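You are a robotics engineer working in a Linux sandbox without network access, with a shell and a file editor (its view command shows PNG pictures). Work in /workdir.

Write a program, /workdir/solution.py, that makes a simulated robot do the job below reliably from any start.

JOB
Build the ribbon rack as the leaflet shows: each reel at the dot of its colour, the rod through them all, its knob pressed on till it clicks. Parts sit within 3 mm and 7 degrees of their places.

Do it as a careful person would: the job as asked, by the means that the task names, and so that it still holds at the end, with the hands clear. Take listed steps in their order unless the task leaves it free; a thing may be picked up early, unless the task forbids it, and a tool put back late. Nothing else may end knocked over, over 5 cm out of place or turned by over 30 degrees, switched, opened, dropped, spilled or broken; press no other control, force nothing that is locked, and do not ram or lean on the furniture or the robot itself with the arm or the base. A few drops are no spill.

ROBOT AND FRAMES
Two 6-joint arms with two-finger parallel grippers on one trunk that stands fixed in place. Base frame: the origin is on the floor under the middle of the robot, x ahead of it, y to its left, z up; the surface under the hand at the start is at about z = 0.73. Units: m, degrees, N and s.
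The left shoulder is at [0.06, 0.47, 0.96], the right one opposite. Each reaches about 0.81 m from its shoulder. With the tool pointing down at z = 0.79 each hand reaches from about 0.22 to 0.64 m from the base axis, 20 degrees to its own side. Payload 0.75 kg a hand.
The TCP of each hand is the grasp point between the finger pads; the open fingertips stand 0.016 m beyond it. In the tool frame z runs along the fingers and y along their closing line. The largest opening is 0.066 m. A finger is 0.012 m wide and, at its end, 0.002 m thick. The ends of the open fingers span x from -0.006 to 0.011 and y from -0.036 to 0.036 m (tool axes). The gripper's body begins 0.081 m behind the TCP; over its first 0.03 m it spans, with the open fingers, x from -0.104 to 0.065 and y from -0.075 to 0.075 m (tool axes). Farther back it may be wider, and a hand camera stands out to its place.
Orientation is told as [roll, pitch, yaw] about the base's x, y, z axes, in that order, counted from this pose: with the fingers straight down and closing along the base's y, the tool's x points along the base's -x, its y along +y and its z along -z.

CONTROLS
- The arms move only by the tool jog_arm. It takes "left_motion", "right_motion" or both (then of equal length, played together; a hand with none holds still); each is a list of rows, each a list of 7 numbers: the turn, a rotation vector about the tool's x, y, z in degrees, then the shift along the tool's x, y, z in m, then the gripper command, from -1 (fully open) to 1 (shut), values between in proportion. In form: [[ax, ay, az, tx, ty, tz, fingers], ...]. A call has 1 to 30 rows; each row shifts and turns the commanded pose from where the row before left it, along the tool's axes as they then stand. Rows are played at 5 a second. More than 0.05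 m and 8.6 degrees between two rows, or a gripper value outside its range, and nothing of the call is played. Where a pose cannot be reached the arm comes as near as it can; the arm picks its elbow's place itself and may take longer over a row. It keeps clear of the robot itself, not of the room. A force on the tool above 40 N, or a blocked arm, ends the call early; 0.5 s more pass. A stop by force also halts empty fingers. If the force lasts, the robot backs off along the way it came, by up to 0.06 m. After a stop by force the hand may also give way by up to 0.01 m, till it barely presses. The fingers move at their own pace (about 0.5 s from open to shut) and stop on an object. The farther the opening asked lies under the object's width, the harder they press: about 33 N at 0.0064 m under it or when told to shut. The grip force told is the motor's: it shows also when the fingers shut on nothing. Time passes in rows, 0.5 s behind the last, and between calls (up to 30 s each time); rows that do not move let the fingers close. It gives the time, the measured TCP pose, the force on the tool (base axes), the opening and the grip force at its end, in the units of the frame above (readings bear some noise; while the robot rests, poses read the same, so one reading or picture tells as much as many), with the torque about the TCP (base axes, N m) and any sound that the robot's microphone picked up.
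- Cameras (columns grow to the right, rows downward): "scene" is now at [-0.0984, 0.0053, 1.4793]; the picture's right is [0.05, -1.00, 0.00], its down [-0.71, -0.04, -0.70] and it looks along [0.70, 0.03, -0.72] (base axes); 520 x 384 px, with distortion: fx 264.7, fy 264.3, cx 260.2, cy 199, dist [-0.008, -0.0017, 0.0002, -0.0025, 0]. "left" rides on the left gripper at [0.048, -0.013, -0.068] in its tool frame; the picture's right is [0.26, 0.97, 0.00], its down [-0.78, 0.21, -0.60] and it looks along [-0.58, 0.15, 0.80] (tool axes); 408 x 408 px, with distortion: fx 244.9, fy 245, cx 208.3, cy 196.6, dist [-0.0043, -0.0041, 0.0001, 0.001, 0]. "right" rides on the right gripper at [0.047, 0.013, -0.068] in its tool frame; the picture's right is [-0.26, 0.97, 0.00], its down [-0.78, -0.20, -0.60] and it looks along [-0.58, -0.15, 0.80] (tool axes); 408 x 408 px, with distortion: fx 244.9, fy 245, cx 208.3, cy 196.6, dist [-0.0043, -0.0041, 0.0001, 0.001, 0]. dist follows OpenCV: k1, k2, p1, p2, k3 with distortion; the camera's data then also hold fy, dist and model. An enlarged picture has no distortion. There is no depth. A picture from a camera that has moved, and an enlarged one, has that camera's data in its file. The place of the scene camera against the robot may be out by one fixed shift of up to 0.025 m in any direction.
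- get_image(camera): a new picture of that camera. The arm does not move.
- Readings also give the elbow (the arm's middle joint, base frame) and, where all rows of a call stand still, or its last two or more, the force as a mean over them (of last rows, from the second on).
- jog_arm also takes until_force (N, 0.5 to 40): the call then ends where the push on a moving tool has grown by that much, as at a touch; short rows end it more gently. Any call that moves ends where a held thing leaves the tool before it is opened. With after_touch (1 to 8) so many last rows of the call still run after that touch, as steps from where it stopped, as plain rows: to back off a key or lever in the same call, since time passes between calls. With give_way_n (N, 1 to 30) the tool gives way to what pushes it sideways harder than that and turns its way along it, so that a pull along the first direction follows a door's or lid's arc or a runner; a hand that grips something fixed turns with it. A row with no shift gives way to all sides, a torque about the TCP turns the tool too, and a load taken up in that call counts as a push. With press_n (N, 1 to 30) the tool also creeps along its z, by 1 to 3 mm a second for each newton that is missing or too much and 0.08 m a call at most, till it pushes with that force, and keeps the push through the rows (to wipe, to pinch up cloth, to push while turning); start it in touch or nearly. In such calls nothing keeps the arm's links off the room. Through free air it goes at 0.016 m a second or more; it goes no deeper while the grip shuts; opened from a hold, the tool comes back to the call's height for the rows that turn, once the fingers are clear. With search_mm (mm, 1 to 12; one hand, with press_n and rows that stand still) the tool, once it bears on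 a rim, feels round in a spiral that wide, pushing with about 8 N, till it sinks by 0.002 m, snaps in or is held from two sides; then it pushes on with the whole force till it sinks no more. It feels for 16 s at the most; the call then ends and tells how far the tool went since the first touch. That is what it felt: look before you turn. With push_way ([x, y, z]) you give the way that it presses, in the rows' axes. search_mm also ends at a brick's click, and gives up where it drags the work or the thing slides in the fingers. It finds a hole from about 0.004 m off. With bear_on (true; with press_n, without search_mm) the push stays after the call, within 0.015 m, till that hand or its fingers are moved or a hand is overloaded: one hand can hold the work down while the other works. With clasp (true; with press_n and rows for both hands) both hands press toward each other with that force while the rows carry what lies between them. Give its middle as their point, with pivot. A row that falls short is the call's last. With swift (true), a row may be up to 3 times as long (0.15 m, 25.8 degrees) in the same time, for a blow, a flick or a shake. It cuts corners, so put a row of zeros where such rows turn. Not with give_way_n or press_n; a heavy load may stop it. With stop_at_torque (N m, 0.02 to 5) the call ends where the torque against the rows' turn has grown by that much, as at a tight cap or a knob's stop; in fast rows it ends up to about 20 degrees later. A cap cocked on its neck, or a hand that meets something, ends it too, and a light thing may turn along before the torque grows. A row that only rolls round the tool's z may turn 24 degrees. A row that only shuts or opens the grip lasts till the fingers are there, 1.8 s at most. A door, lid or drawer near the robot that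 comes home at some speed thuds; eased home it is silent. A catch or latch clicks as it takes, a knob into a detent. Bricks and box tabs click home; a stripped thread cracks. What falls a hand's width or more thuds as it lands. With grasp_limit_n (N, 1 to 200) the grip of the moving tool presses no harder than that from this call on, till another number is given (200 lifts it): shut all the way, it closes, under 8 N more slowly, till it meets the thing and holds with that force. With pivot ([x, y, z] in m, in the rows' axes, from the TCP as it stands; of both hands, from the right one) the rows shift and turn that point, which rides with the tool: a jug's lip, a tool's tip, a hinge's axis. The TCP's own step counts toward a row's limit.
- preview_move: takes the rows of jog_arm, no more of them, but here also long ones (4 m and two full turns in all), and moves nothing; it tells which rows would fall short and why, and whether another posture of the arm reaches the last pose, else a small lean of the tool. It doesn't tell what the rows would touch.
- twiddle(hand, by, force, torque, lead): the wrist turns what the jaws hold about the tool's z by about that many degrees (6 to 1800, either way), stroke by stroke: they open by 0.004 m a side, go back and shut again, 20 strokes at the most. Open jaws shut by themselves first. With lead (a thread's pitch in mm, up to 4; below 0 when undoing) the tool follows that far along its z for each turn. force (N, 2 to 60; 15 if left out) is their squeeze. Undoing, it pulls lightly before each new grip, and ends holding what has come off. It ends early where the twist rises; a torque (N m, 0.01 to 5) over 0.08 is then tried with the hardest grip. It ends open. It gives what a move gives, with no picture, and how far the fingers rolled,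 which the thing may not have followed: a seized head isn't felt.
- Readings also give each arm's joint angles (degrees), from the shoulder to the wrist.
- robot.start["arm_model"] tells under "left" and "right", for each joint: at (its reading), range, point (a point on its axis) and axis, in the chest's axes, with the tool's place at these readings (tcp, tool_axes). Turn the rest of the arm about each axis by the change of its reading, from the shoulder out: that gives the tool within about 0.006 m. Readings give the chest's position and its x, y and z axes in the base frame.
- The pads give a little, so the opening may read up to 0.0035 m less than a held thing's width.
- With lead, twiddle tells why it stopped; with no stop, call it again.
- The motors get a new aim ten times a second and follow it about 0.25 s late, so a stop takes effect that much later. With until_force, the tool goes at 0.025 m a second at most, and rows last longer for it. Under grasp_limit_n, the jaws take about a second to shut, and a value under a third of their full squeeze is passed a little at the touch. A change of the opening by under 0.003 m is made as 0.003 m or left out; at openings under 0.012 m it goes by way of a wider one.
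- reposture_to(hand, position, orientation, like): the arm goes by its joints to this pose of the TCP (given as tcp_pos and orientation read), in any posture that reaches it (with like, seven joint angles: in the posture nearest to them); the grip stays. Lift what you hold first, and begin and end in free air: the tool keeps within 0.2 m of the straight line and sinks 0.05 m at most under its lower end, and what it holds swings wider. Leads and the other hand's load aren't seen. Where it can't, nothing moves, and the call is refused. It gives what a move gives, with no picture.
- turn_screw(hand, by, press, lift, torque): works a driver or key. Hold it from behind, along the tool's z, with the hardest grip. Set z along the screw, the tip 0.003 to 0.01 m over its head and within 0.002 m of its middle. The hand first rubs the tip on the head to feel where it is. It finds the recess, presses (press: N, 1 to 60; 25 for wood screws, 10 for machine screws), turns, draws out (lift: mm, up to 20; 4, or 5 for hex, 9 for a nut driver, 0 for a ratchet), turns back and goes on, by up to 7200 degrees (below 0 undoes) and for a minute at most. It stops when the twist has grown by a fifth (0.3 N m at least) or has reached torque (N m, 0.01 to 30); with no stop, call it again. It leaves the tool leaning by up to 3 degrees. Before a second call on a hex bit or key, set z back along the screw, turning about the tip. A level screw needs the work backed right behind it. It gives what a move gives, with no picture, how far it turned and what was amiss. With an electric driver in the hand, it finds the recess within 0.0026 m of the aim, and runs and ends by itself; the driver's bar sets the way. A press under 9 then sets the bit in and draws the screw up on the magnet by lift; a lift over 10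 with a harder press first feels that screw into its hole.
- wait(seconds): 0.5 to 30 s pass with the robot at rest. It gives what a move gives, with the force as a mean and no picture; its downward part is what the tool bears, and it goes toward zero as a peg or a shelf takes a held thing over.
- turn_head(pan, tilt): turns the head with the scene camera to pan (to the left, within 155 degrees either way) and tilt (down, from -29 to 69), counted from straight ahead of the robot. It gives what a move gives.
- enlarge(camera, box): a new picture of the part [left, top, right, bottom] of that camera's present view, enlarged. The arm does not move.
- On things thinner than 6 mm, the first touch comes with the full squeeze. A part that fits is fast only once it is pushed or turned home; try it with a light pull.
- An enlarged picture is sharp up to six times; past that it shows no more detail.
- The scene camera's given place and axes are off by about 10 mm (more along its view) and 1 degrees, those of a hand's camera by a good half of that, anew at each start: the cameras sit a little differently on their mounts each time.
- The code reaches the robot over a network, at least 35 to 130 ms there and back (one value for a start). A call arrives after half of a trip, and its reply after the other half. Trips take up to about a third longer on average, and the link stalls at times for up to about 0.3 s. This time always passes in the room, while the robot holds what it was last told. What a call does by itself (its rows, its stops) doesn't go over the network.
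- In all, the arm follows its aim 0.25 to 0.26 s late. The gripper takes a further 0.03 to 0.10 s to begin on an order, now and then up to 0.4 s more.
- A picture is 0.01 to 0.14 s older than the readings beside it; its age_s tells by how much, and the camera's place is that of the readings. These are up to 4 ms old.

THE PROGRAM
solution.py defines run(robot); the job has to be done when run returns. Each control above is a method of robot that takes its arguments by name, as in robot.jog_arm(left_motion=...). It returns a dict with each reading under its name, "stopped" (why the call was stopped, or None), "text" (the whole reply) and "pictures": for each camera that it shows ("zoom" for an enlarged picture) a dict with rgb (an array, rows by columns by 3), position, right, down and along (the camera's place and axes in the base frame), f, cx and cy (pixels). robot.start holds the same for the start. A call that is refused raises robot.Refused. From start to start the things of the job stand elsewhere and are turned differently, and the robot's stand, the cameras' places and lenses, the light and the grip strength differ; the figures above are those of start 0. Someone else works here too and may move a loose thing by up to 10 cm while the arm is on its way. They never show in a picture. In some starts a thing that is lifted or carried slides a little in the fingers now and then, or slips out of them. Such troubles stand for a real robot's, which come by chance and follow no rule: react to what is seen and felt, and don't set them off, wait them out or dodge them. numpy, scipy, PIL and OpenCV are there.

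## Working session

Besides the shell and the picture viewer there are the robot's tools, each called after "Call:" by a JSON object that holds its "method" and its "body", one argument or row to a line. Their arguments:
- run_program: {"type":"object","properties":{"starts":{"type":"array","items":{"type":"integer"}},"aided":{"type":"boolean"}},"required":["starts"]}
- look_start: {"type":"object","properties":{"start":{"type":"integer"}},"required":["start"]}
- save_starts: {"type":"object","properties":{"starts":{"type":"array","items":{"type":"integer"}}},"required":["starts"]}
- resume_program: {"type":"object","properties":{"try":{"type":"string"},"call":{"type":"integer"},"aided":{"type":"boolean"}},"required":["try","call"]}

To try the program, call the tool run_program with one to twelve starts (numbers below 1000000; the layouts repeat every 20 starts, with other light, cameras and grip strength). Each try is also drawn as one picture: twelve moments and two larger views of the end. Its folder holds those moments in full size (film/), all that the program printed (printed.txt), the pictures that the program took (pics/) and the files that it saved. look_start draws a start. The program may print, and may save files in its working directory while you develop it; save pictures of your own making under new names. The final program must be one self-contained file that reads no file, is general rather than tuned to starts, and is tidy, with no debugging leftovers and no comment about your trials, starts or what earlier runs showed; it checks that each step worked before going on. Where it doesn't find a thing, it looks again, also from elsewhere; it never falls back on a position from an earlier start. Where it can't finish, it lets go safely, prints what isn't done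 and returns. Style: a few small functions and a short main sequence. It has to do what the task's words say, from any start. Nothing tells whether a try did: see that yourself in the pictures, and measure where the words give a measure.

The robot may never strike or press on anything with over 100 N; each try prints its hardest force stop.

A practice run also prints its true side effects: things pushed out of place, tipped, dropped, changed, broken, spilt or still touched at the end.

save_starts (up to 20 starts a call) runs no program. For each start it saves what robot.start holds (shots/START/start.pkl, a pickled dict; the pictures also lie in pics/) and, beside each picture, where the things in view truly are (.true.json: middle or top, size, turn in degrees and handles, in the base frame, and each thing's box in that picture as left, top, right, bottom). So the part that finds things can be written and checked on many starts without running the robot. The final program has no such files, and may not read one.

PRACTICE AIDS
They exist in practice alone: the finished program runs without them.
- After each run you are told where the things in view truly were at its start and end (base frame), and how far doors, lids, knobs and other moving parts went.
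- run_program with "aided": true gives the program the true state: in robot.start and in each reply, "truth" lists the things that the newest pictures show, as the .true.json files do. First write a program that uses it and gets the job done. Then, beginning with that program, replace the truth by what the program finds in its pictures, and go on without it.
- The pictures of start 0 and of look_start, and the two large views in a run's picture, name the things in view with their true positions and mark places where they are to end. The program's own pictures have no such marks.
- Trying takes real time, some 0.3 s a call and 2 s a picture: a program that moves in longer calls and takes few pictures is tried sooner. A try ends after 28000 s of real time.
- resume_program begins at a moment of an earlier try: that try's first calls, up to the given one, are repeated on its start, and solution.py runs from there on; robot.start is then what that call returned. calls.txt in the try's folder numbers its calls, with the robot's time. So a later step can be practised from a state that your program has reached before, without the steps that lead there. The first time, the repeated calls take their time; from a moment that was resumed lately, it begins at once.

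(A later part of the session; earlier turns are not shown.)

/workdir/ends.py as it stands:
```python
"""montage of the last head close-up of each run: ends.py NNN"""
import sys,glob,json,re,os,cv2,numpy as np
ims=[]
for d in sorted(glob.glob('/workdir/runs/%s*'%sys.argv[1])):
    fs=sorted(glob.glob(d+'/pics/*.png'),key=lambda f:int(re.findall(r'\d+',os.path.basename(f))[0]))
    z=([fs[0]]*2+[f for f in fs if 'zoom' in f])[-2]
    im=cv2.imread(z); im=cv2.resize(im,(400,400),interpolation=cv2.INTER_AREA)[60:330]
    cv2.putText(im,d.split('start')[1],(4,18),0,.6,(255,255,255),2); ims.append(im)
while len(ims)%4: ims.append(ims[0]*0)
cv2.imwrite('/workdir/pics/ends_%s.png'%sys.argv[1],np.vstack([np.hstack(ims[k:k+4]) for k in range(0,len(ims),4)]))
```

Call:
{"method": "run_program", "body": {
  "starts": [600,601,602,603,610,613,614,615,616,617,618,619]
}}

```text
start 600: the program ran to its end; ended at 1374 s after 1003 calls; force stops 0; side effects: none; picture: runs/077_start600/film.png
truly, at the start (base frame, m): ribbon rack base middle [0.581, 0.029, 0.759], turned -94.0 degrees; rack end middle [0.402, -0.253, 0.766], turned -90.0 degrees; rack end middle [0.401, -0.343, 0.766], turned -90.0 degrees; rack divider middle [0.567, -0.204, 0.766], turned -90.0 degrees; rack divider middle [0.567, -0.252, 0.766], turned -90.0 degrees; rack divider middle [0.566, -0.3, 0.766], turned -90.0 degrees; rack divider middle [0.566, -0.348, 0.766], turned -90.0 degrees; rack divider middle [0.566, -0.396, 0.766], turned -90.0 degrees; ribbon reel middle [0.435, 0.302, 0.767], turned 0.0 degrees; ribbon reel middle [0.56, 0.226, 0.767], turned 0.0 degrees; ribbon reel middle [0.436, 0.377, 0.767], turned 0.0 degrees; ribbon reel middle [0.561, 0.376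, 0.767], turned 0.0 degrees; ribbon reel middle [0.435, 0.227, 0.767], turned 0.0 degrees; ribbon reel middle [0.56, 0.301, 0.767], turned 0.0 degrees; reel rod middle [0.423, -0.004, 0.755], turned 180.0 degrees; guide rail middle [0.376, -0.003, 0.75], turned -90.0 degrees
truly, at the end (base frame, m): ribbon rack base middle [0.535, 0.015, 0.759], turned -89.0 degrees; rack end middle [0.534, 0.117, 0.786], turned -89.0 degrees; rack end middle [0.537, -0.087, 0.786], turned 91.0 degrees; rack divider middle [0.535, 0.083, 0.786], turned -89.0 degrees; rack divider middle [0.535, 0.049, 0.786], turned -89.0 degrees; rack divider middle [0.535, 0.015, 0.786], turned -89.0 degrees; rack divider middle [0.536, -0.019, 0.786], turned -89.0 degrees; rack divider middle [0.536, -0.053, 0.786], turned -89.0 degrees; ribbon reel middle [0.534, 0.1, 0.799], turned 0.0 degrees; ribbon reel middle [0.535, 0.067, 0.799], turned 1.0 degrees; ribbon reel middle [0.536, 0.032, 0.799], turned 1.0 degrees; ribbon reel middle [0.534, -0.003, 0.799], turned 1.0 degrees; ribbon reel middle [0.535, -0.036, 0.799], turned 1.0 degrees; ribbon reel middle [0.537, -0.07, 0.799], turned 1.0 degrees; reel rod middle [0.535, 0.013, 0.798], turned -179.0 degrees; guide rail middle [0.584, 0.015, 0.787], turned -89.0 degrees

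start 601: the program ran to its end; ended at 1644 s after 1209 calls; force stops 0; side effects: none; picture: runs/077_start601/film.png
truly, at the start (base frame, m): ribbon rack base middle [0.501, 0.017, 0.759], turned 76.0 degrees; rack end middle [0.346, -0.265, 0.766], turned -90.0 degrees; rack end middle [0.346, -0.355, 0.766], turned -90.0 degrees; rack divider middle [0.51, -0.214, 0.766], turned -90.0 degrees; rack divider middle [0.511, -0.262, 0.766], turned -90.0 degrees; rack divider middle [0.511, -0.31, 0.766], turned -90.0 degrees; rack divider middle [0.511, -0.358, 0.766], turned -90.0 degrees; rack divider middle [0.511, -0.406, 0.766], turned -90.0 degrees; ribbon reel middle [0.373, 0.29, 0.767], turned 0.0 degrees; ribbon reel middle [0.498, 0.216, 0.767], turned 0.0 degrees; ribbon reel middle [0.373, 0.365, 0.767], turned 0.0 degrees; ribbon reel middle [0.498, 0.366, 0.767], turned 0.0 degrees; ribbon reel middle [0.373, 0.215, 0.767], turned 0.0 degrees; ribbon reel middle [0.498, 0.291, 0.767], turned 0.0 degrees; reel rod middle [0.364, -0.016, 0.755], turned -180.0 degrees; guide rail middle [0.317, -0.015, 0.75], turned -90.0 degrees
truly, at the end (base frame, m): ribbon rack base middle [0.459, -0.009, 0.759], turned 90.0 degrees; rack end middle [0.459, 0.093, 0.786], turned -90.0 degrees; rack end middle [0.46, -0.111, 0.786], turned -90.0 degrees; rack divider middle [0.46, 0.059, 0.786], turned -90.0 degrees; rack divider middle [0.46, 0.025, 0.786], turned -90.0 degrees; rack divider middle [0.46, -0.009, 0.786], turned -90.0 degrees; rack divider middle [0.46, -0.044, 0.786], turned -90.0 degrees; rack divider middle [0.46, -0.077, 0.786], turned -90.0 degrees; ribbon reel middle [0.459, -0.095, 0.799], turned 0.0 degrees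; ribbon reel middle [0.459, -0.059, 0.799], turned 0.0 degrees; ribbon reel middle [0.46, -0.025, 0.799], turned 180.0 degrees; ribbon reel middle [0.46, 0.006, 0.799], turned 0.0 degrees; ribbon reel middle [0.46, 0.041, 0.799], turned 0.0 degrees; ribbon reel middle [0.459, 0.075, 0.799], turned 0.0 degrees; reel rod middle [0.46, -0.008, 0.798], turned -180.0 degrees; guide rail middle [0.51, -0.009, 0.787], turned -90.0 degrees

start 602: the program ran to its end; ended at 1175 s after 873 calls; force stops 0; side effects: none; picture: runs/077_start602/film.png
truly, at the start (base frame, m): ribbon rack base middle [0.479, -0.001, 0.759], turned -89.0 degrees; rack end middle [0.359, -0.253, 0.766], turned -89.0 degrees; rack end middle [0.361, -0.343, 0.766], turned -89.0 degrees; rack divider middle [0.523, -0.2, 0.766], turned -89.0 degrees; rack divider middle [0.524, -0.248, 0.766], turned -89.0 degrees; rack divider middle [0.525, -0.296, 0.766], turned -89.0 degrees; rack divider middle [0.526, -0.344, 0.766], turned -89.0 degrees; rack divider middle [0.527, -0.392, 0.766], turned -89.0 degrees; ribbon reel middle [0.377, 0.302, 0.767], turned 1.0 degrees; ribbon reel middle [0.504, 0.23, 0.767], turned 1.0 degrees; ribbon reel middle [0.376, 0.377, 0.767], turned 1.0 degrees; ribbon reel middle [0.501, 0.38, 0.767], turned 1.0 degrees; ribbon reel middle [0.379, 0.227, 0.767], turned 1.0 degrees; ribbon reel middle [0.502, 0.305, 0.767], turned 1.0 degrees; reel rod middle [0.373, -0.004, 0.755], turned -179.0 degrees; guide rail middle [0.326, -0.004, 0.75], turned -89.0 degrees
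truly, at the end (base frame, m): ribbon rack base middle [0.479, -0.002, 0.759], turned -89.0 degrees; rack end middle [0.477, 0.1, 0.786], turned -88.0 degrees; rack end middle [0.481, -0.104, 0.786], turned -88.0 degrees; rack divider middle [0.478, 0.066, 0.786], turned -88.0 degrees; rack divider middle [0.479, 0.032, 0.786], turned -89.0 degrees; rack divider middle [0.48, -0.001, 0.786], turned -89.0 degrees; rack divider middle [0.481, -0.036, 0.786], turned -89.0 degrees; rack divider middle [0.481, -0.07, 0.786], turned -89.0 degrees; ribbon reel middle [0.478, 0.084, 0.799], turned -179.0 degrees; ribbon reel middle [0.479, 0.049, 0.799], turned 1.0 degrees; ribbon reel middle [0.48, 0.015, 0.799], turned -179.0 degrees; ribbon reel middle [0.479, -0.019, 0.799], turned 1.0 degrees; ribbon reel middle [0.48, -0.053, 0.799], turned 1.0 degrees; ribbon reel middle [0.482, -0.086, 0.799], turned 1.0 degrees; reel rod middle [0.48, -0.003, 0.798], turned -179.0 degrees; guide rail middle [0.528, 0.001, 0.787], turned -89.0 degrees

start 603: the program ran to its end; ended at 1595 s after 1221 calls; force stops 0; side effects: none; picture: runs/077_start603/film.png
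truly, at the start (base frame, m): ribbon rack base middle [0.547, -0.148, 0.759], turned 88.0 degrees; rack end middle [0.392, -0.369, 0.766], turned -90.0 degrees; rack end middle [0.392, -0.459, 0.766], turned -90.0 degrees; rack divider middle [0.557, -0.319, 0.766], turned -90.0 degrees; rack divider middle [0.557, -0.367, 0.766], turned -90.0 degrees; rack divider middle [0.557, -0.415, 0.766], turned -90.0 degrees; rack divider middle [0.557, -0.463, 0.766], turned -90.0 degrees; rack divider middle [0.557, -0.511, 0.766], turned -90.0 degrees; ribbon reel middle [0.422, 0.186, 0.767], turned 0.0 degrees; ribbon reel middle [0.547, 0.111, 0.767], turned 0.0 degrees; ribbon reel middle [0.422, 0.261, 0.767], turned 0.0 degrees; ribbon reel middle [0.547, 0.261, 0.767], turned 0.0 degrees; ribbon reel middle [0.422, 0.111, 0.767], turned 0.0 degrees; ribbon reel middle [0.547, 0.186, 0.767], turned 0.0 degrees; reel rod middle [0.411, -0.12, 0.755], turned 180.0 degrees; guide rail middle [0.364, -0.119, 0.75], turned -90.0 degrees
truly, at the end (base frame, m): ribbon rack base middle [0.515, -0.135, 0.759], turned 89.0 degrees; rack end middle [0.516, -0.032, 0.786], turned -90.0 degrees; rack end middle [0.514, -0.237, 0.786], turned -91.0 degrees; rack divider middle [0.516, -0.067, 0.786], turned -91.0 degrees; rack divider middle [0.516, -0.1, 0.786], turned -91.0 degrees; rack divider middle [0.515, -0.135, 0.786], turned -91.0 degrees; rack divider middle [0.515, -0.169, 0.786], turned -91.0 degrees; rack divider middle [0.514, -0.203, 0.786], turned -91.0 degrees; ribbon reel middle [0.514, -0.219, 0.799], turned -1.0 degrees; ribbon reel middle [0.515, -0.186, 0.799], turned -4.0 degrees; ribbon reel middle [0.514, -0.152, 0.799], turned -1.0 degrees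; ribbon reel middle [0.516, -0.118, 0.799], turned 179.0 degrees; ribbon reel middle [0.515, -0.083, 0.799], turned 179.0 degrees; ribbon reel middle [0.517, -0.052, 0.799], turned -1.0 degrees; reel rod middle [0.515, -0.133, 0.798], turned 179.0 degrees; guide rail middle [0.564, -0.135, 0.787], turned -91.0 degrees

start 610: the program ran to its end; ended at 1289 s after 938 calls; force stops 0; side effects: none; picture: runs/077_start610/film.png
truly, at the start (base frame, m): ribbon rack base middle [0.479, -0.012, 0.759], turned -89.0 degrees; rack end middle [0.358, -0.264, 0.766], turned -89.0 degrees; rack end middle [0.359, -0.354, 0.766], turned -89.0 degrees; rack divider middle [0.522, -0.212, 0.766], turned -89.0 degrees; rack divider middle [0.523, -0.26, 0.766], turned -89.0 degrees; rack divider middle [0.523, -0.308, 0.766], turned -89.0 degrees; rack divider middle [0.524, -0.356, 0.766], turned -89.0 degrees; rack divider middle [0.525, -0.404, 0.766], turned -89.0 degrees; ribbon reel middle [0.378, 0.291, 0.767], turned 1.0 degrees; ribbon reel middle [0.504, 0.218, 0.767], turned 1.0 degrees; ribbon reel middle [0.377, 0.366, 0.767], turned 1.0 degrees; ribbon reel middle [0.502, 0.368, 0.767], turned 1.0 degrees; ribbon reel middle [0.379, 0.216, 0.767], turned 1.0 degrees; ribbon reel middle [0.503, 0.293, 0.767], turned 1.0 degrees; reel rod middle [0.373, -0.015, 0.755], turned -179.0 degrees; guide rail middle [0.326, -0.015, 0.75], turned -89.0 degrees
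truly, at the end (base frame, m): ribbon rack base middle [0.478, -0.012, 0.759], turned -89.0 degrees; rack end middle [0.476, 0.09, 0.786], turned 91.0 degrees; rack end middle [0.479, -0.114, 0.786], turned 91.0 degrees; rack divider middle [0.476, 0.056, 0.786], turned -89.0 degrees; rack divider middle [0.477, 0.022, 0.786], turned -89.0 degrees; rack divider middle [0.478, -0.012, 0.786], turned -89.0 degrees; rack divider middle [0.479, -0.046, 0.786], turned -89.0 degrees; rack divider middle [0.479, -0.079, 0.786], turned -89.0 degrees; ribbon reel middle [0.476, 0.073, 0.799], turned -179.0 degrees; ribbon reel middle [0.478, 0.039, 0.799], turned 1.0 degrees; ribbon reel middle [0.478, 0.005, 0.799], turned -179.0 degrees; ribbon reel middle [0.479, -0.027, 0.799], turned 1.0 degrees; ribbon reel middle [0.478, -0.063, 0.799], turned 1.0 degrees; ribbon reel middle [0.478, -0.096, 0.799], turned 1.0 degrees; reel rod middle [0.477, -0.013, 0.798], turned -179.0 degrees; guide rail middle [0.527, -0.011, 0.787], turned -89.0 degrees

start 613: the program ran to its end; ended at 1257 s after 997 calls; force stops 0; side effects: none; picture: runs/077_start613/film.png
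truly, at the start (base frame, m): ribbon rack base middle [0.525, -0.049, 0.759], turned -89.0 degrees; rack end middle [0.404, -0.301, 0.766], turned -89.0 degrees; rack end middle [0.406, -0.391, 0.766], turned -89.0 degrees; rack divider middle [0.568, -0.248, 0.766], turned -89.0 degrees; rack divider middle [0.569, -0.296, 0.766], turned -89.0 degrees; rack divider middle [0.57, -0.344, 0.766], turned -89.0 degrees; rack divider middle [0.571, -0.392, 0.766], turned -89.0 degrees; rack divider middle [0.572, -0.44, 0.766], turned -89.0 degrees; ribbon reel middle [0.424, 0.254, 0.767], turned 1.0 degrees; ribbon reel middle [0.551, 0.181, 0.767], turned 1.0 degrees; ribbon reel middle [0.423, 0.329, 0.767], turned 1.0 degrees; ribbon reel middle [0.548, 0.331, 0.767], turned 1.0 degrees; ribbon reel middle [0.426, 0.179, 0.767], turned 1.0 degrees; ribbon reel middle [0.549, 0.256, 0.767], turned 1.0 degrees; reel rod middle [0.419, -0.052, 0.755], turned -179.0 degrees; guide rail middle [0.372, -0.052, 0.75], turned -89.0 degrees
truly, at the end (base frame, m): ribbon rack base middle [0.525, -0.049, 0.759], turned -89.0 degrees; rack end middle [0.523, 0.053, 0.786], turned -89.0 degrees; rack end middle [0.526, -0.151, 0.786], turned -89.0 degrees; rack divider middle [0.524, 0.019, 0.786], turned -89.0 degrees; rack divider middle [0.525, -0.015, 0.786], turned -89.0 degrees; rack divider middle [0.525, -0.049, 0.786], turned -89.0 degrees; rack divider middle [0.526, -0.083, 0.786], turned -89.0 degrees; rack divider middle [0.527, -0.116, 0.786], turned -89.0 degrees; ribbon reel middle [0.523, 0.036, 0.799], turned 1.0 degrees; ribbon reel middle [0.525, 0.002, 0.799], turned 1.0 degrees; ribbon reel middle [0.525, -0.032, 0.799], turned 1.0 degrees; ribbon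 reel middle [0.524, -0.066, 0.799], turned 1.0 degrees; ribbon reel middle [0.525, -0.099, 0.799], turned 1.0 degrees; ribbon reel middle [0.525, -0.131, 0.799], turned 1.0 degrees; reel rod middle [0.525, -0.05, 0.798], turned -179.0 degrees; guide rail middle [0.575, -0.047, 0.787], turned -89.0 degrees

start 614: the program ran to its end; ended at 1347 s after 1009 calls; force stops 0; side effects: none; picture: runs/077_start614/film.png
truly, at the start (base frame, m): ribbon rack base middle [0.505, 0.017, 0.759], turned -93.0 degrees; rack end middle [0.358, -0.307, 0.766], turned -90.0 degrees; rack end middle [0.359, -0.397, 0.766], turned -90.0 degrees; rack divider middle [0.523, -0.257, 0.766], turned -90.0 degrees; rack divider middle [0.523, -0.305, 0.766], turned -90.0 degrees; rack divider middle [0.523, -0.353, 0.766], turned -90.0 degrees; rack divider middle [0.524, -0.401, 0.766], turned -90.0 degrees; rack divider middle [0.524, -0.449, 0.766], turned -90.0 degrees; ribbon reel middle [0.385, 0.248, 0.767], turned 0.0 degrees; ribbon reel middle [0.51, 0.173, 0.767], turned 0.0 degrees; ribbon reel middle [0.384, 0.323, 0.767], turned 0.0 degrees; ribbon reel middle [0.509, 0.323, 0.767], turned 0.0 degrees; ribbon reel middle [0.385, 0.173, 0.767], turned 0.0 degrees; ribbon reel middle [0.51, 0.248, 0.767], turned 0.0 degrees; reel rod middle [0.376, -0.058, 0.755], turned -180.0 degrees; guide rail middle [0.329, -0.058, 0.75], turned -90.0 degrees
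truly, at the end (base frame, m): ribbon rack base middle [0.476, -0.039, 0.759], turned -90.0 degrees; rack end middle [0.476, 0.064, 0.786], turned 90.0 degrees; rack end middle [0.476, -0.141, 0.786], turned -90.0 degrees; rack divider middle [0.476, 0.03, 0.786], turned -90.0 degrees; rack divider middle [0.476, -0.005, 0.786], turned -90.0 degrees; rack divider middle [0.476, -0.039, 0.786], turned -90.0 degrees; rack divider middle [0.476, -0.073, 0.786], turned -90.0 degrees; rack divider middle [0.476, -0.106, 0.786], turned -90.0 degrees; ribbon reel middle [0.477, 0.045, 0.799], turned 180.0 degrees; ribbon reel middle [0.477, 0.013, 0.799], turned 0.0 degrees; ribbon reel middle [0.475, -0.021, 0.799], turned 0.0 degrees; ribbon reel middle [0.475, -0.056, 0.799], turned 0.0 degrees; ribbon reel middle [0.476, -0.09, 0.799], turned 0.0 degrees; ribbon reel middle [0.475, -0.122, 0.799], turned -1.0 degrees; reel rod middle [0.476, -0.04, 0.798], turned -180.0 degrees; guide rail middle [0.526, -0.038, 0.787], turned -90.0 degrees

start 615: the program ran to its end; ended at 1357 s after 1048 calls; force stops 0; side effects: none; picture: runs/077_start615/film.png
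truly, at the start (base frame, m): ribbon rack base middle [0.553, -0.004, 0.759], turned -87.0 degrees; rack end middle [0.403, -0.303, 0.766], turned -89.0 degrees; rack end middle [0.404, -0.393, 0.766], turned -89.0 degrees; rack divider middle [0.567, -0.252, 0.766], turned -89.0 degrees; rack divider middle [0.568, -0.3, 0.766], turned -89.0 degrees; rack divider middle [0.569, -0.348, 0.766], turned -89.0 degrees; rack divider middle [0.569, -0.396, 0.766], turned -89.0 degrees; rack divider middle [0.57, -0.444, 0.766], turned -89.0 degrees; ribbon reel middle [0.426, 0.252, 0.767], turned 1.0 degrees; ribbon reel middle [0.552, 0.178, 0.767], turned 1.0 degrees; ribbon reel middle [0.425, 0.327, 0.767], turned 1.0 degrees; ribbon reel middle [0.55, 0.328, 0.767], turned 1.0 degrees; ribbon reel middle [0.427, 0.177, 0.767], turned 1.0 degrees; ribbon reel middle [0.551, 0.253, 0.767], turned 1.0 degrees; reel rod middle [0.419, -0.054, 0.755], turned -179.0 degrees; guide rail middle [0.372, -0.054, 0.75], turned -89.0 degrees
truly, at the end (base frame, m): ribbon rack base middle [0.524, -0.04, 0.759], turned -89.0 degrees; rack end middle [0.522, 0.062, 0.786], turned -89.0 degrees; rack end middle [0.526, -0.142, 0.786], turned -88.0 degrees; rack divider middle [0.523, 0.028, 0.786], turned -89.0 degrees; rack divider middle [0.523, -0.006, 0.786], turned -89.0 degrees; rack divider middle [0.524, -0.04, 0.786], turned -89.0 degrees; rack divider middle [0.524, -0.074, 0.786], turned -89.0 degrees; rack divider middle [0.525, -0.108, 0.786], turned -89.0 degrees; ribbon reel middle [0.522, 0.045, 0.799], turned 1.0 degrees; ribbon reel middle [0.524, 0.011, 0.799], turned 1.0 degrees; ribbon reel middle [0.524, -0.022, 0.799], turned 1.0 degrees; ribbon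 reel middle [0.525, -0.058, 0.799], turned 1.0 degrees; ribbon reel middle [0.524, -0.091, 0.799], turned 1.0 degrees; ribbon reel middle [0.526, -0.124, 0.799], turned 1.0 degrees; reel rod middle [0.524, -0.042, 0.798], turned -179.0 degrees; guide rail middle [0.574, -0.039, 0.787], turned -89.0 degrees

start 616: the program ran to its end; ended at 1254 s after 958 calls; force stops 0; side effects: none; picture: runs/077_start616/film.png
truly, at the start (base frame, m): ribbon rack base middle [0.478, -0.038, 0.759], turned -89.0 degrees; rack end middle [0.358, -0.29, 0.766], turned -89.0 degrees; rack end middle [0.36, -0.38, 0.766], turned -89.0 degrees; rack divider middle [0.522, -0.237, 0.766], turned -89.0 degrees; rack divider middle [0.523, -0.285, 0.766], turned -89.0 degrees; rack divider middle [0.524, -0.333, 0.766], turned -89.0 degrees; rack divider middle [0.525, -0.381, 0.766], turned -89.0 degrees; rack divider middle [0.526, -0.429, 0.766], turned -89.0 degrees; ribbon reel middle [0.376, 0.265, 0.767], turned 1.0 degrees; ribbon reel middle [0.503, 0.193, 0.767], turned 1.0 degrees; ribbon reel middle [0.375, 0.34, 0.767], turned 1.0 degrees; ribbon reel middle [0.5, 0.343, 0.767], turned 1.0 degrees; ribbon reel middle [0.378, 0.19, 0.767], turned 1.0 degrees; ribbon reel middle [0.501, 0.268, 0.767], turned 1.0 degrees; reel rod middle [0.372, -0.041, 0.755], turned -179.0 degrees; guide rail middle [0.325, -0.041, 0.75], turned -89.0 degrees
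truly, at the end (base frame, m): ribbon rack base middle [0.478, -0.038, 0.759], turned -89.0 degrees; rack end middle [0.475, 0.064, 0.786], turned 91.0 degrees; rack end middle [0.481, -0.14, 0.786], turned -89.0 degrees; rack divider middle [0.476, 0.03, 0.786], turned -88.0 degrees; rack divider middle [0.477, -0.004, 0.786], turned -88.0 degrees; rack divider middle [0.478, -0.038, 0.786], turned -89.0 degrees; rack divider middle [0.479, -0.072, 0.786], turned -89.0 degrees; rack divider middle [0.48, -0.106, 0.786], turned -88.0 degrees; ribbon reel middle [0.476, 0.046, 0.799], turned -179.0 degrees; ribbon reel middle [0.477, 0.012, 0.799], turned 1.0 degrees; ribbon reel middle [0.478, -0.022, 0.799], turned 1.0 degrees; ribbon reel middle [0.477, -0.056, 0.799], turned 1.0 degrees; ribbon reel middle [0.479, -0.089, 0.799], turned 1.0 degrees; ribbon reel middle [0.479, -0.121, 0.799], turned 1.0 degrees; reel rod middle [0.477, -0.039, 0.798], turned -178.0 degrees; guide rail middle [0.528, -0.036, 0.787], turned -89.0 degrees

start 617: the program ran to its end; ended at 1384 s after 989 calls; force stops 0; side effects: none; picture: runs/077_start617/film.png
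truly, at the start (base frame, m): ribbon rack base middle [0.487, 0.054, 0.759], turned -89.0 degrees; rack end middle [0.365, -0.198, 0.766], turned -89.0 degrees; rack end middle [0.367, -0.288, 0.766], turned -89.0 degrees; rack divider middle [0.53, -0.146, 0.766], turned -89.0 degrees; rack divider middle [0.53, -0.194, 0.766], turned -89.0 degrees; rack divider middle [0.531, -0.242, 0.766], turned -89.0 degrees; rack divider middle [0.532, -0.29, 0.766], turned -89.0 degrees; rack divider middle [0.532, -0.338, 0.766], turned -89.0 degrees; ribbon reel middle [0.387, 0.357, 0.767], turned 1.0 degrees; ribbon reel middle [0.513, 0.284, 0.767], turned 1.0 degrees; ribbon reel middle [0.386, 0.432, 0.767], turned 1.0 degrees; ribbon reel middle [0.511, 0.434, 0.767], turned 1.0 degrees; ribbon reel middle [0.388, 0.282, 0.767], turned 1.0 degrees; ribbon reel middle [0.512, 0.359, 0.767], turned 1.0 degrees; reel rod middle [0.381, 0.051, 0.755], turned -179.0 degrees; guide rail middle [0.334, 0.052, 0.75], turned -89.0 degrees
truly, at the end (base frame, m): ribbon rack base middle [0.486, 0.054, 0.759], turned -90.0 degrees; rack end middle [0.485, 0.156, 0.786], turned -89.0 degrees; rack end middle [0.486, -0.048, 0.786], turned 90.0 degrees; rack divider middle [0.485, 0.122, 0.786], turned -89.0 degrees; rack divider middle [0.486, 0.088, 0.786], turned -90.0 degrees; rack divider middle [0.486, 0.054, 0.786], turned -90.0 degrees; rack divider middle [0.487, 0.02, 0.786], turned -90.0 degrees; rack divider middle [0.487, -0.014, 0.786], turned -90.0 degrees; ribbon reel middle [0.485, 0.14, 0.799], turned -180.0 degrees; ribbon reel middle [0.485, 0.105, 0.799], turned 2.0 degrees; ribbon reel middle [0.486, 0.071, 0.799], turned -180.0 degrees; ribbon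 reel middle [0.487, 0.037, 0.799], turned 0.0 degrees; ribbon reel middle [0.486, 0.003, 0.799], turned 0.0 degrees; ribbon reel middle [0.486, -0.031, 0.799], turned 0.0 degrees; reel rod middle [0.485, 0.052, 0.798], turned -179.0 degrees; guide rail middle [0.536, 0.054, 0.787], turned -90.0 degrees

start 618: the program ran to its end; ended at 1209 s after 910 calls; force stops 0; side effects: none; picture: runs/077_start618/film.png
truly, at the start (base frame, m): ribbon rack base middle [0.482, -0.003, 0.759], turned -90.0 degrees; rack end middle [0.357, -0.253, 0.766], turned -90.0 degrees; rack end middle [0.357, -0.343, 0.766], turned -90.0 degrees; rack divider middle [0.522, -0.203, 0.766], turned -90.0 degrees; rack divider middle [0.522, -0.251, 0.766], turned -90.0 degrees; rack divider middle [0.522, -0.299, 0.766], turned -90.0 degrees; rack divider middle [0.522, -0.347, 0.766], turned -90.0 degrees; rack divider middle [0.522, -0.395, 0.766], turned -90.0 degrees; ribbon reel middle [0.387, 0.302, 0.767], turned 0.0 degrees; ribbon reel middle [0.511, 0.227, 0.767], turned 0.0 degrees; ribbon reel middle [0.387, 0.377, 0.767], turned 0.0 degrees; ribbon reel middle [0.512, 0.377, 0.767], turned 0.0 degrees; ribbon reel middle [0.386, 0.227, 0.767], turned 0.0 degrees; ribbon reel middle [0.512, 0.302, 0.767], turned 0.0 degrees; reel rod middle [0.376, -0.004, 0.755], turned 180.0 degrees; guide rail middle [0.329, -0.003, 0.75], turned -90.0 degrees
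truly, at the end (base frame, m): ribbon rack base middle [0.482, -0.004, 0.759], turned -90.0 degrees; rack end middle [0.482, 0.098, 0.786], turned 90.0 degrees; rack end middle [0.482, -0.106, 0.786], turned 90.0 degrees; rack divider middle [0.482, 0.064, 0.786], turned -90.0 degrees; rack divider middle [0.482, 0.03, 0.786], turned -90.0 degrees; rack divider middle [0.482, -0.004, 0.786], turned -90.0 degrees; rack divider middle [0.482, -0.038, 0.786], turned -90.0 degrees; rack divider middle [0.482, -0.072, 0.786], turned -90.0 degrees; ribbon reel middle [0.482, 0.082, 0.799], turned 180.0 degrees; ribbon reel middle [0.482, 0.049, 0.799], turned 0.0 degrees; ribbon reel middle [0.481, 0.012, 0.799], turned 0.0 degrees; ribbon reel middle [0.481, -0.021, 0.799], turned 0.0 degrees; ribbon reel middle [0.481, -0.054, 0.799], turned 0.0 degrees; ribbon reel middle [0.481, -0.089, 0.799], turned 0.0 degrees; reel rod middle [0.483, -0.005, 0.798], turned 180.0 degrees; guide rail middle [0.532, -0.003, 0.787], turned -90.0 degrees

start 619: the program ran to its end; ended at 1550 s after 1105 calls; force stops 0; side effects: none; picture: runs/077_start619/film.png
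truly, at the start (base frame, m): ribbon rack base middle [0.549, 0.09, 0.759], turned 102.0 degrees; rack end middle [0.409, -0.196, 0.766], turned -89.0 degrees; rack end middle [0.41, -0.286, 0.766], turned -89.0 degrees; rack divider middle [0.573, -0.143, 0.766], turned -89.0 degrees; rack divider middle [0.573, -0.191, 0.766], turned -89.0 degrees; rack divider middle [0.574, -0.239, 0.766], turned -89.0 degrees; rack divider middle [0.575, -0.287, 0.766], turned -89.0 degrees; rack divider middle [0.575, -0.335, 0.766], turned -89.0 degrees; ribbon reel middle [0.431, 0.36, 0.767], turned 1.0 degrees; ribbon reel middle [0.557, 0.286, 0.767], turned 1.0 degrees; ribbon reel middle [0.43, 0.435, 0.767], turned 1.0 degrees; ribbon reel middle [0.555, 0.436, 0.767], turned 1.0 degrees; ribbon reel middle [0.432, 0.285, 0.767], turned 1.0 degrees; ribbon reel middle [0.556, 0.361, 0.767], turned 1.0 degrees; reel rod middle [0.424, 0.054, 0.755], turned -179.0 degrees; guide rail middle [0.377, 0.054, 0.75], turned -89.0 degrees
truly, at the end (base frame, m): ribbon rack base middle [0.531, 0.074, 0.759], turned 95.0 degrees; rack end middle [0.522, 0.175, 0.786], turned -85.0 degrees; rack end middle [0.54, -0.028, 0.786], turned 95.0 degrees; rack divider middle [0.525, 0.142, 0.786], turned -85.0 degrees; rack divider middle [0.528, 0.108, 0.786], turned -85.0 degrees; rack divider middle [0.531, 0.074, 0.786], turned -85.0 degrees; rack divider middle [0.534, 0.04, 0.786], turned -85.0 degrees; rack divider middle [0.537, 0.006, 0.786], turned -86.0 degrees; ribbon reel middle [0.538, -0.013, 0.799], turned 5.0 degrees; ribbon reel middle [0.535, 0.021, 0.799], turned 5.0 degrees; ribbon reel middle [0.533, 0.056, 0.799], turned -175.0 degrees; ribbon reel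 middle [0.53, 0.089, 0.799], turned 5.0 degrees; ribbon reel middle [0.526, 0.124, 0.799], turned 5.0 degrees; ribbon reel middle [0.523, 0.157, 0.799], turned 5.0 degrees; reel rod middle [0.531, 0.075, 0.798], turned -175.0 degrees; guide rail middle [0.58, 0.077, 0.787], turned -85.0 degrees
```

```bash
cd /workdir && for d in runs/077_*; do echo $d printed=$(wc -c < $d/printed.txt); done; python3 ends.py 077; ls runs/077_start601 | head; head -5 runs/077_start601/calls.txt; cmp solution.py clean_077.py && echo same
```

```text
runs/077_start600 printed=0
runs/077_start601 printed=0
runs/077_start602 printed=0
runs/077_start603 printed=0
runs/077_start610 printed=0
runs/077_start613 printed=0
runs/077_start614 printed=0
runs/077_start615 printed=0
runs/077_start616 printed=0
runs/077_start617 printed=0
runs/077_start618 printed=0
runs/077_start619 printed=0
calls.txt
film
film.png
pics
printed.txt
solution.py
1 1.6 s wait
2 1.7 s get_image
3 1.8 s get_image
4 1.9 s get_image
5 1.9 s get_image
same
```

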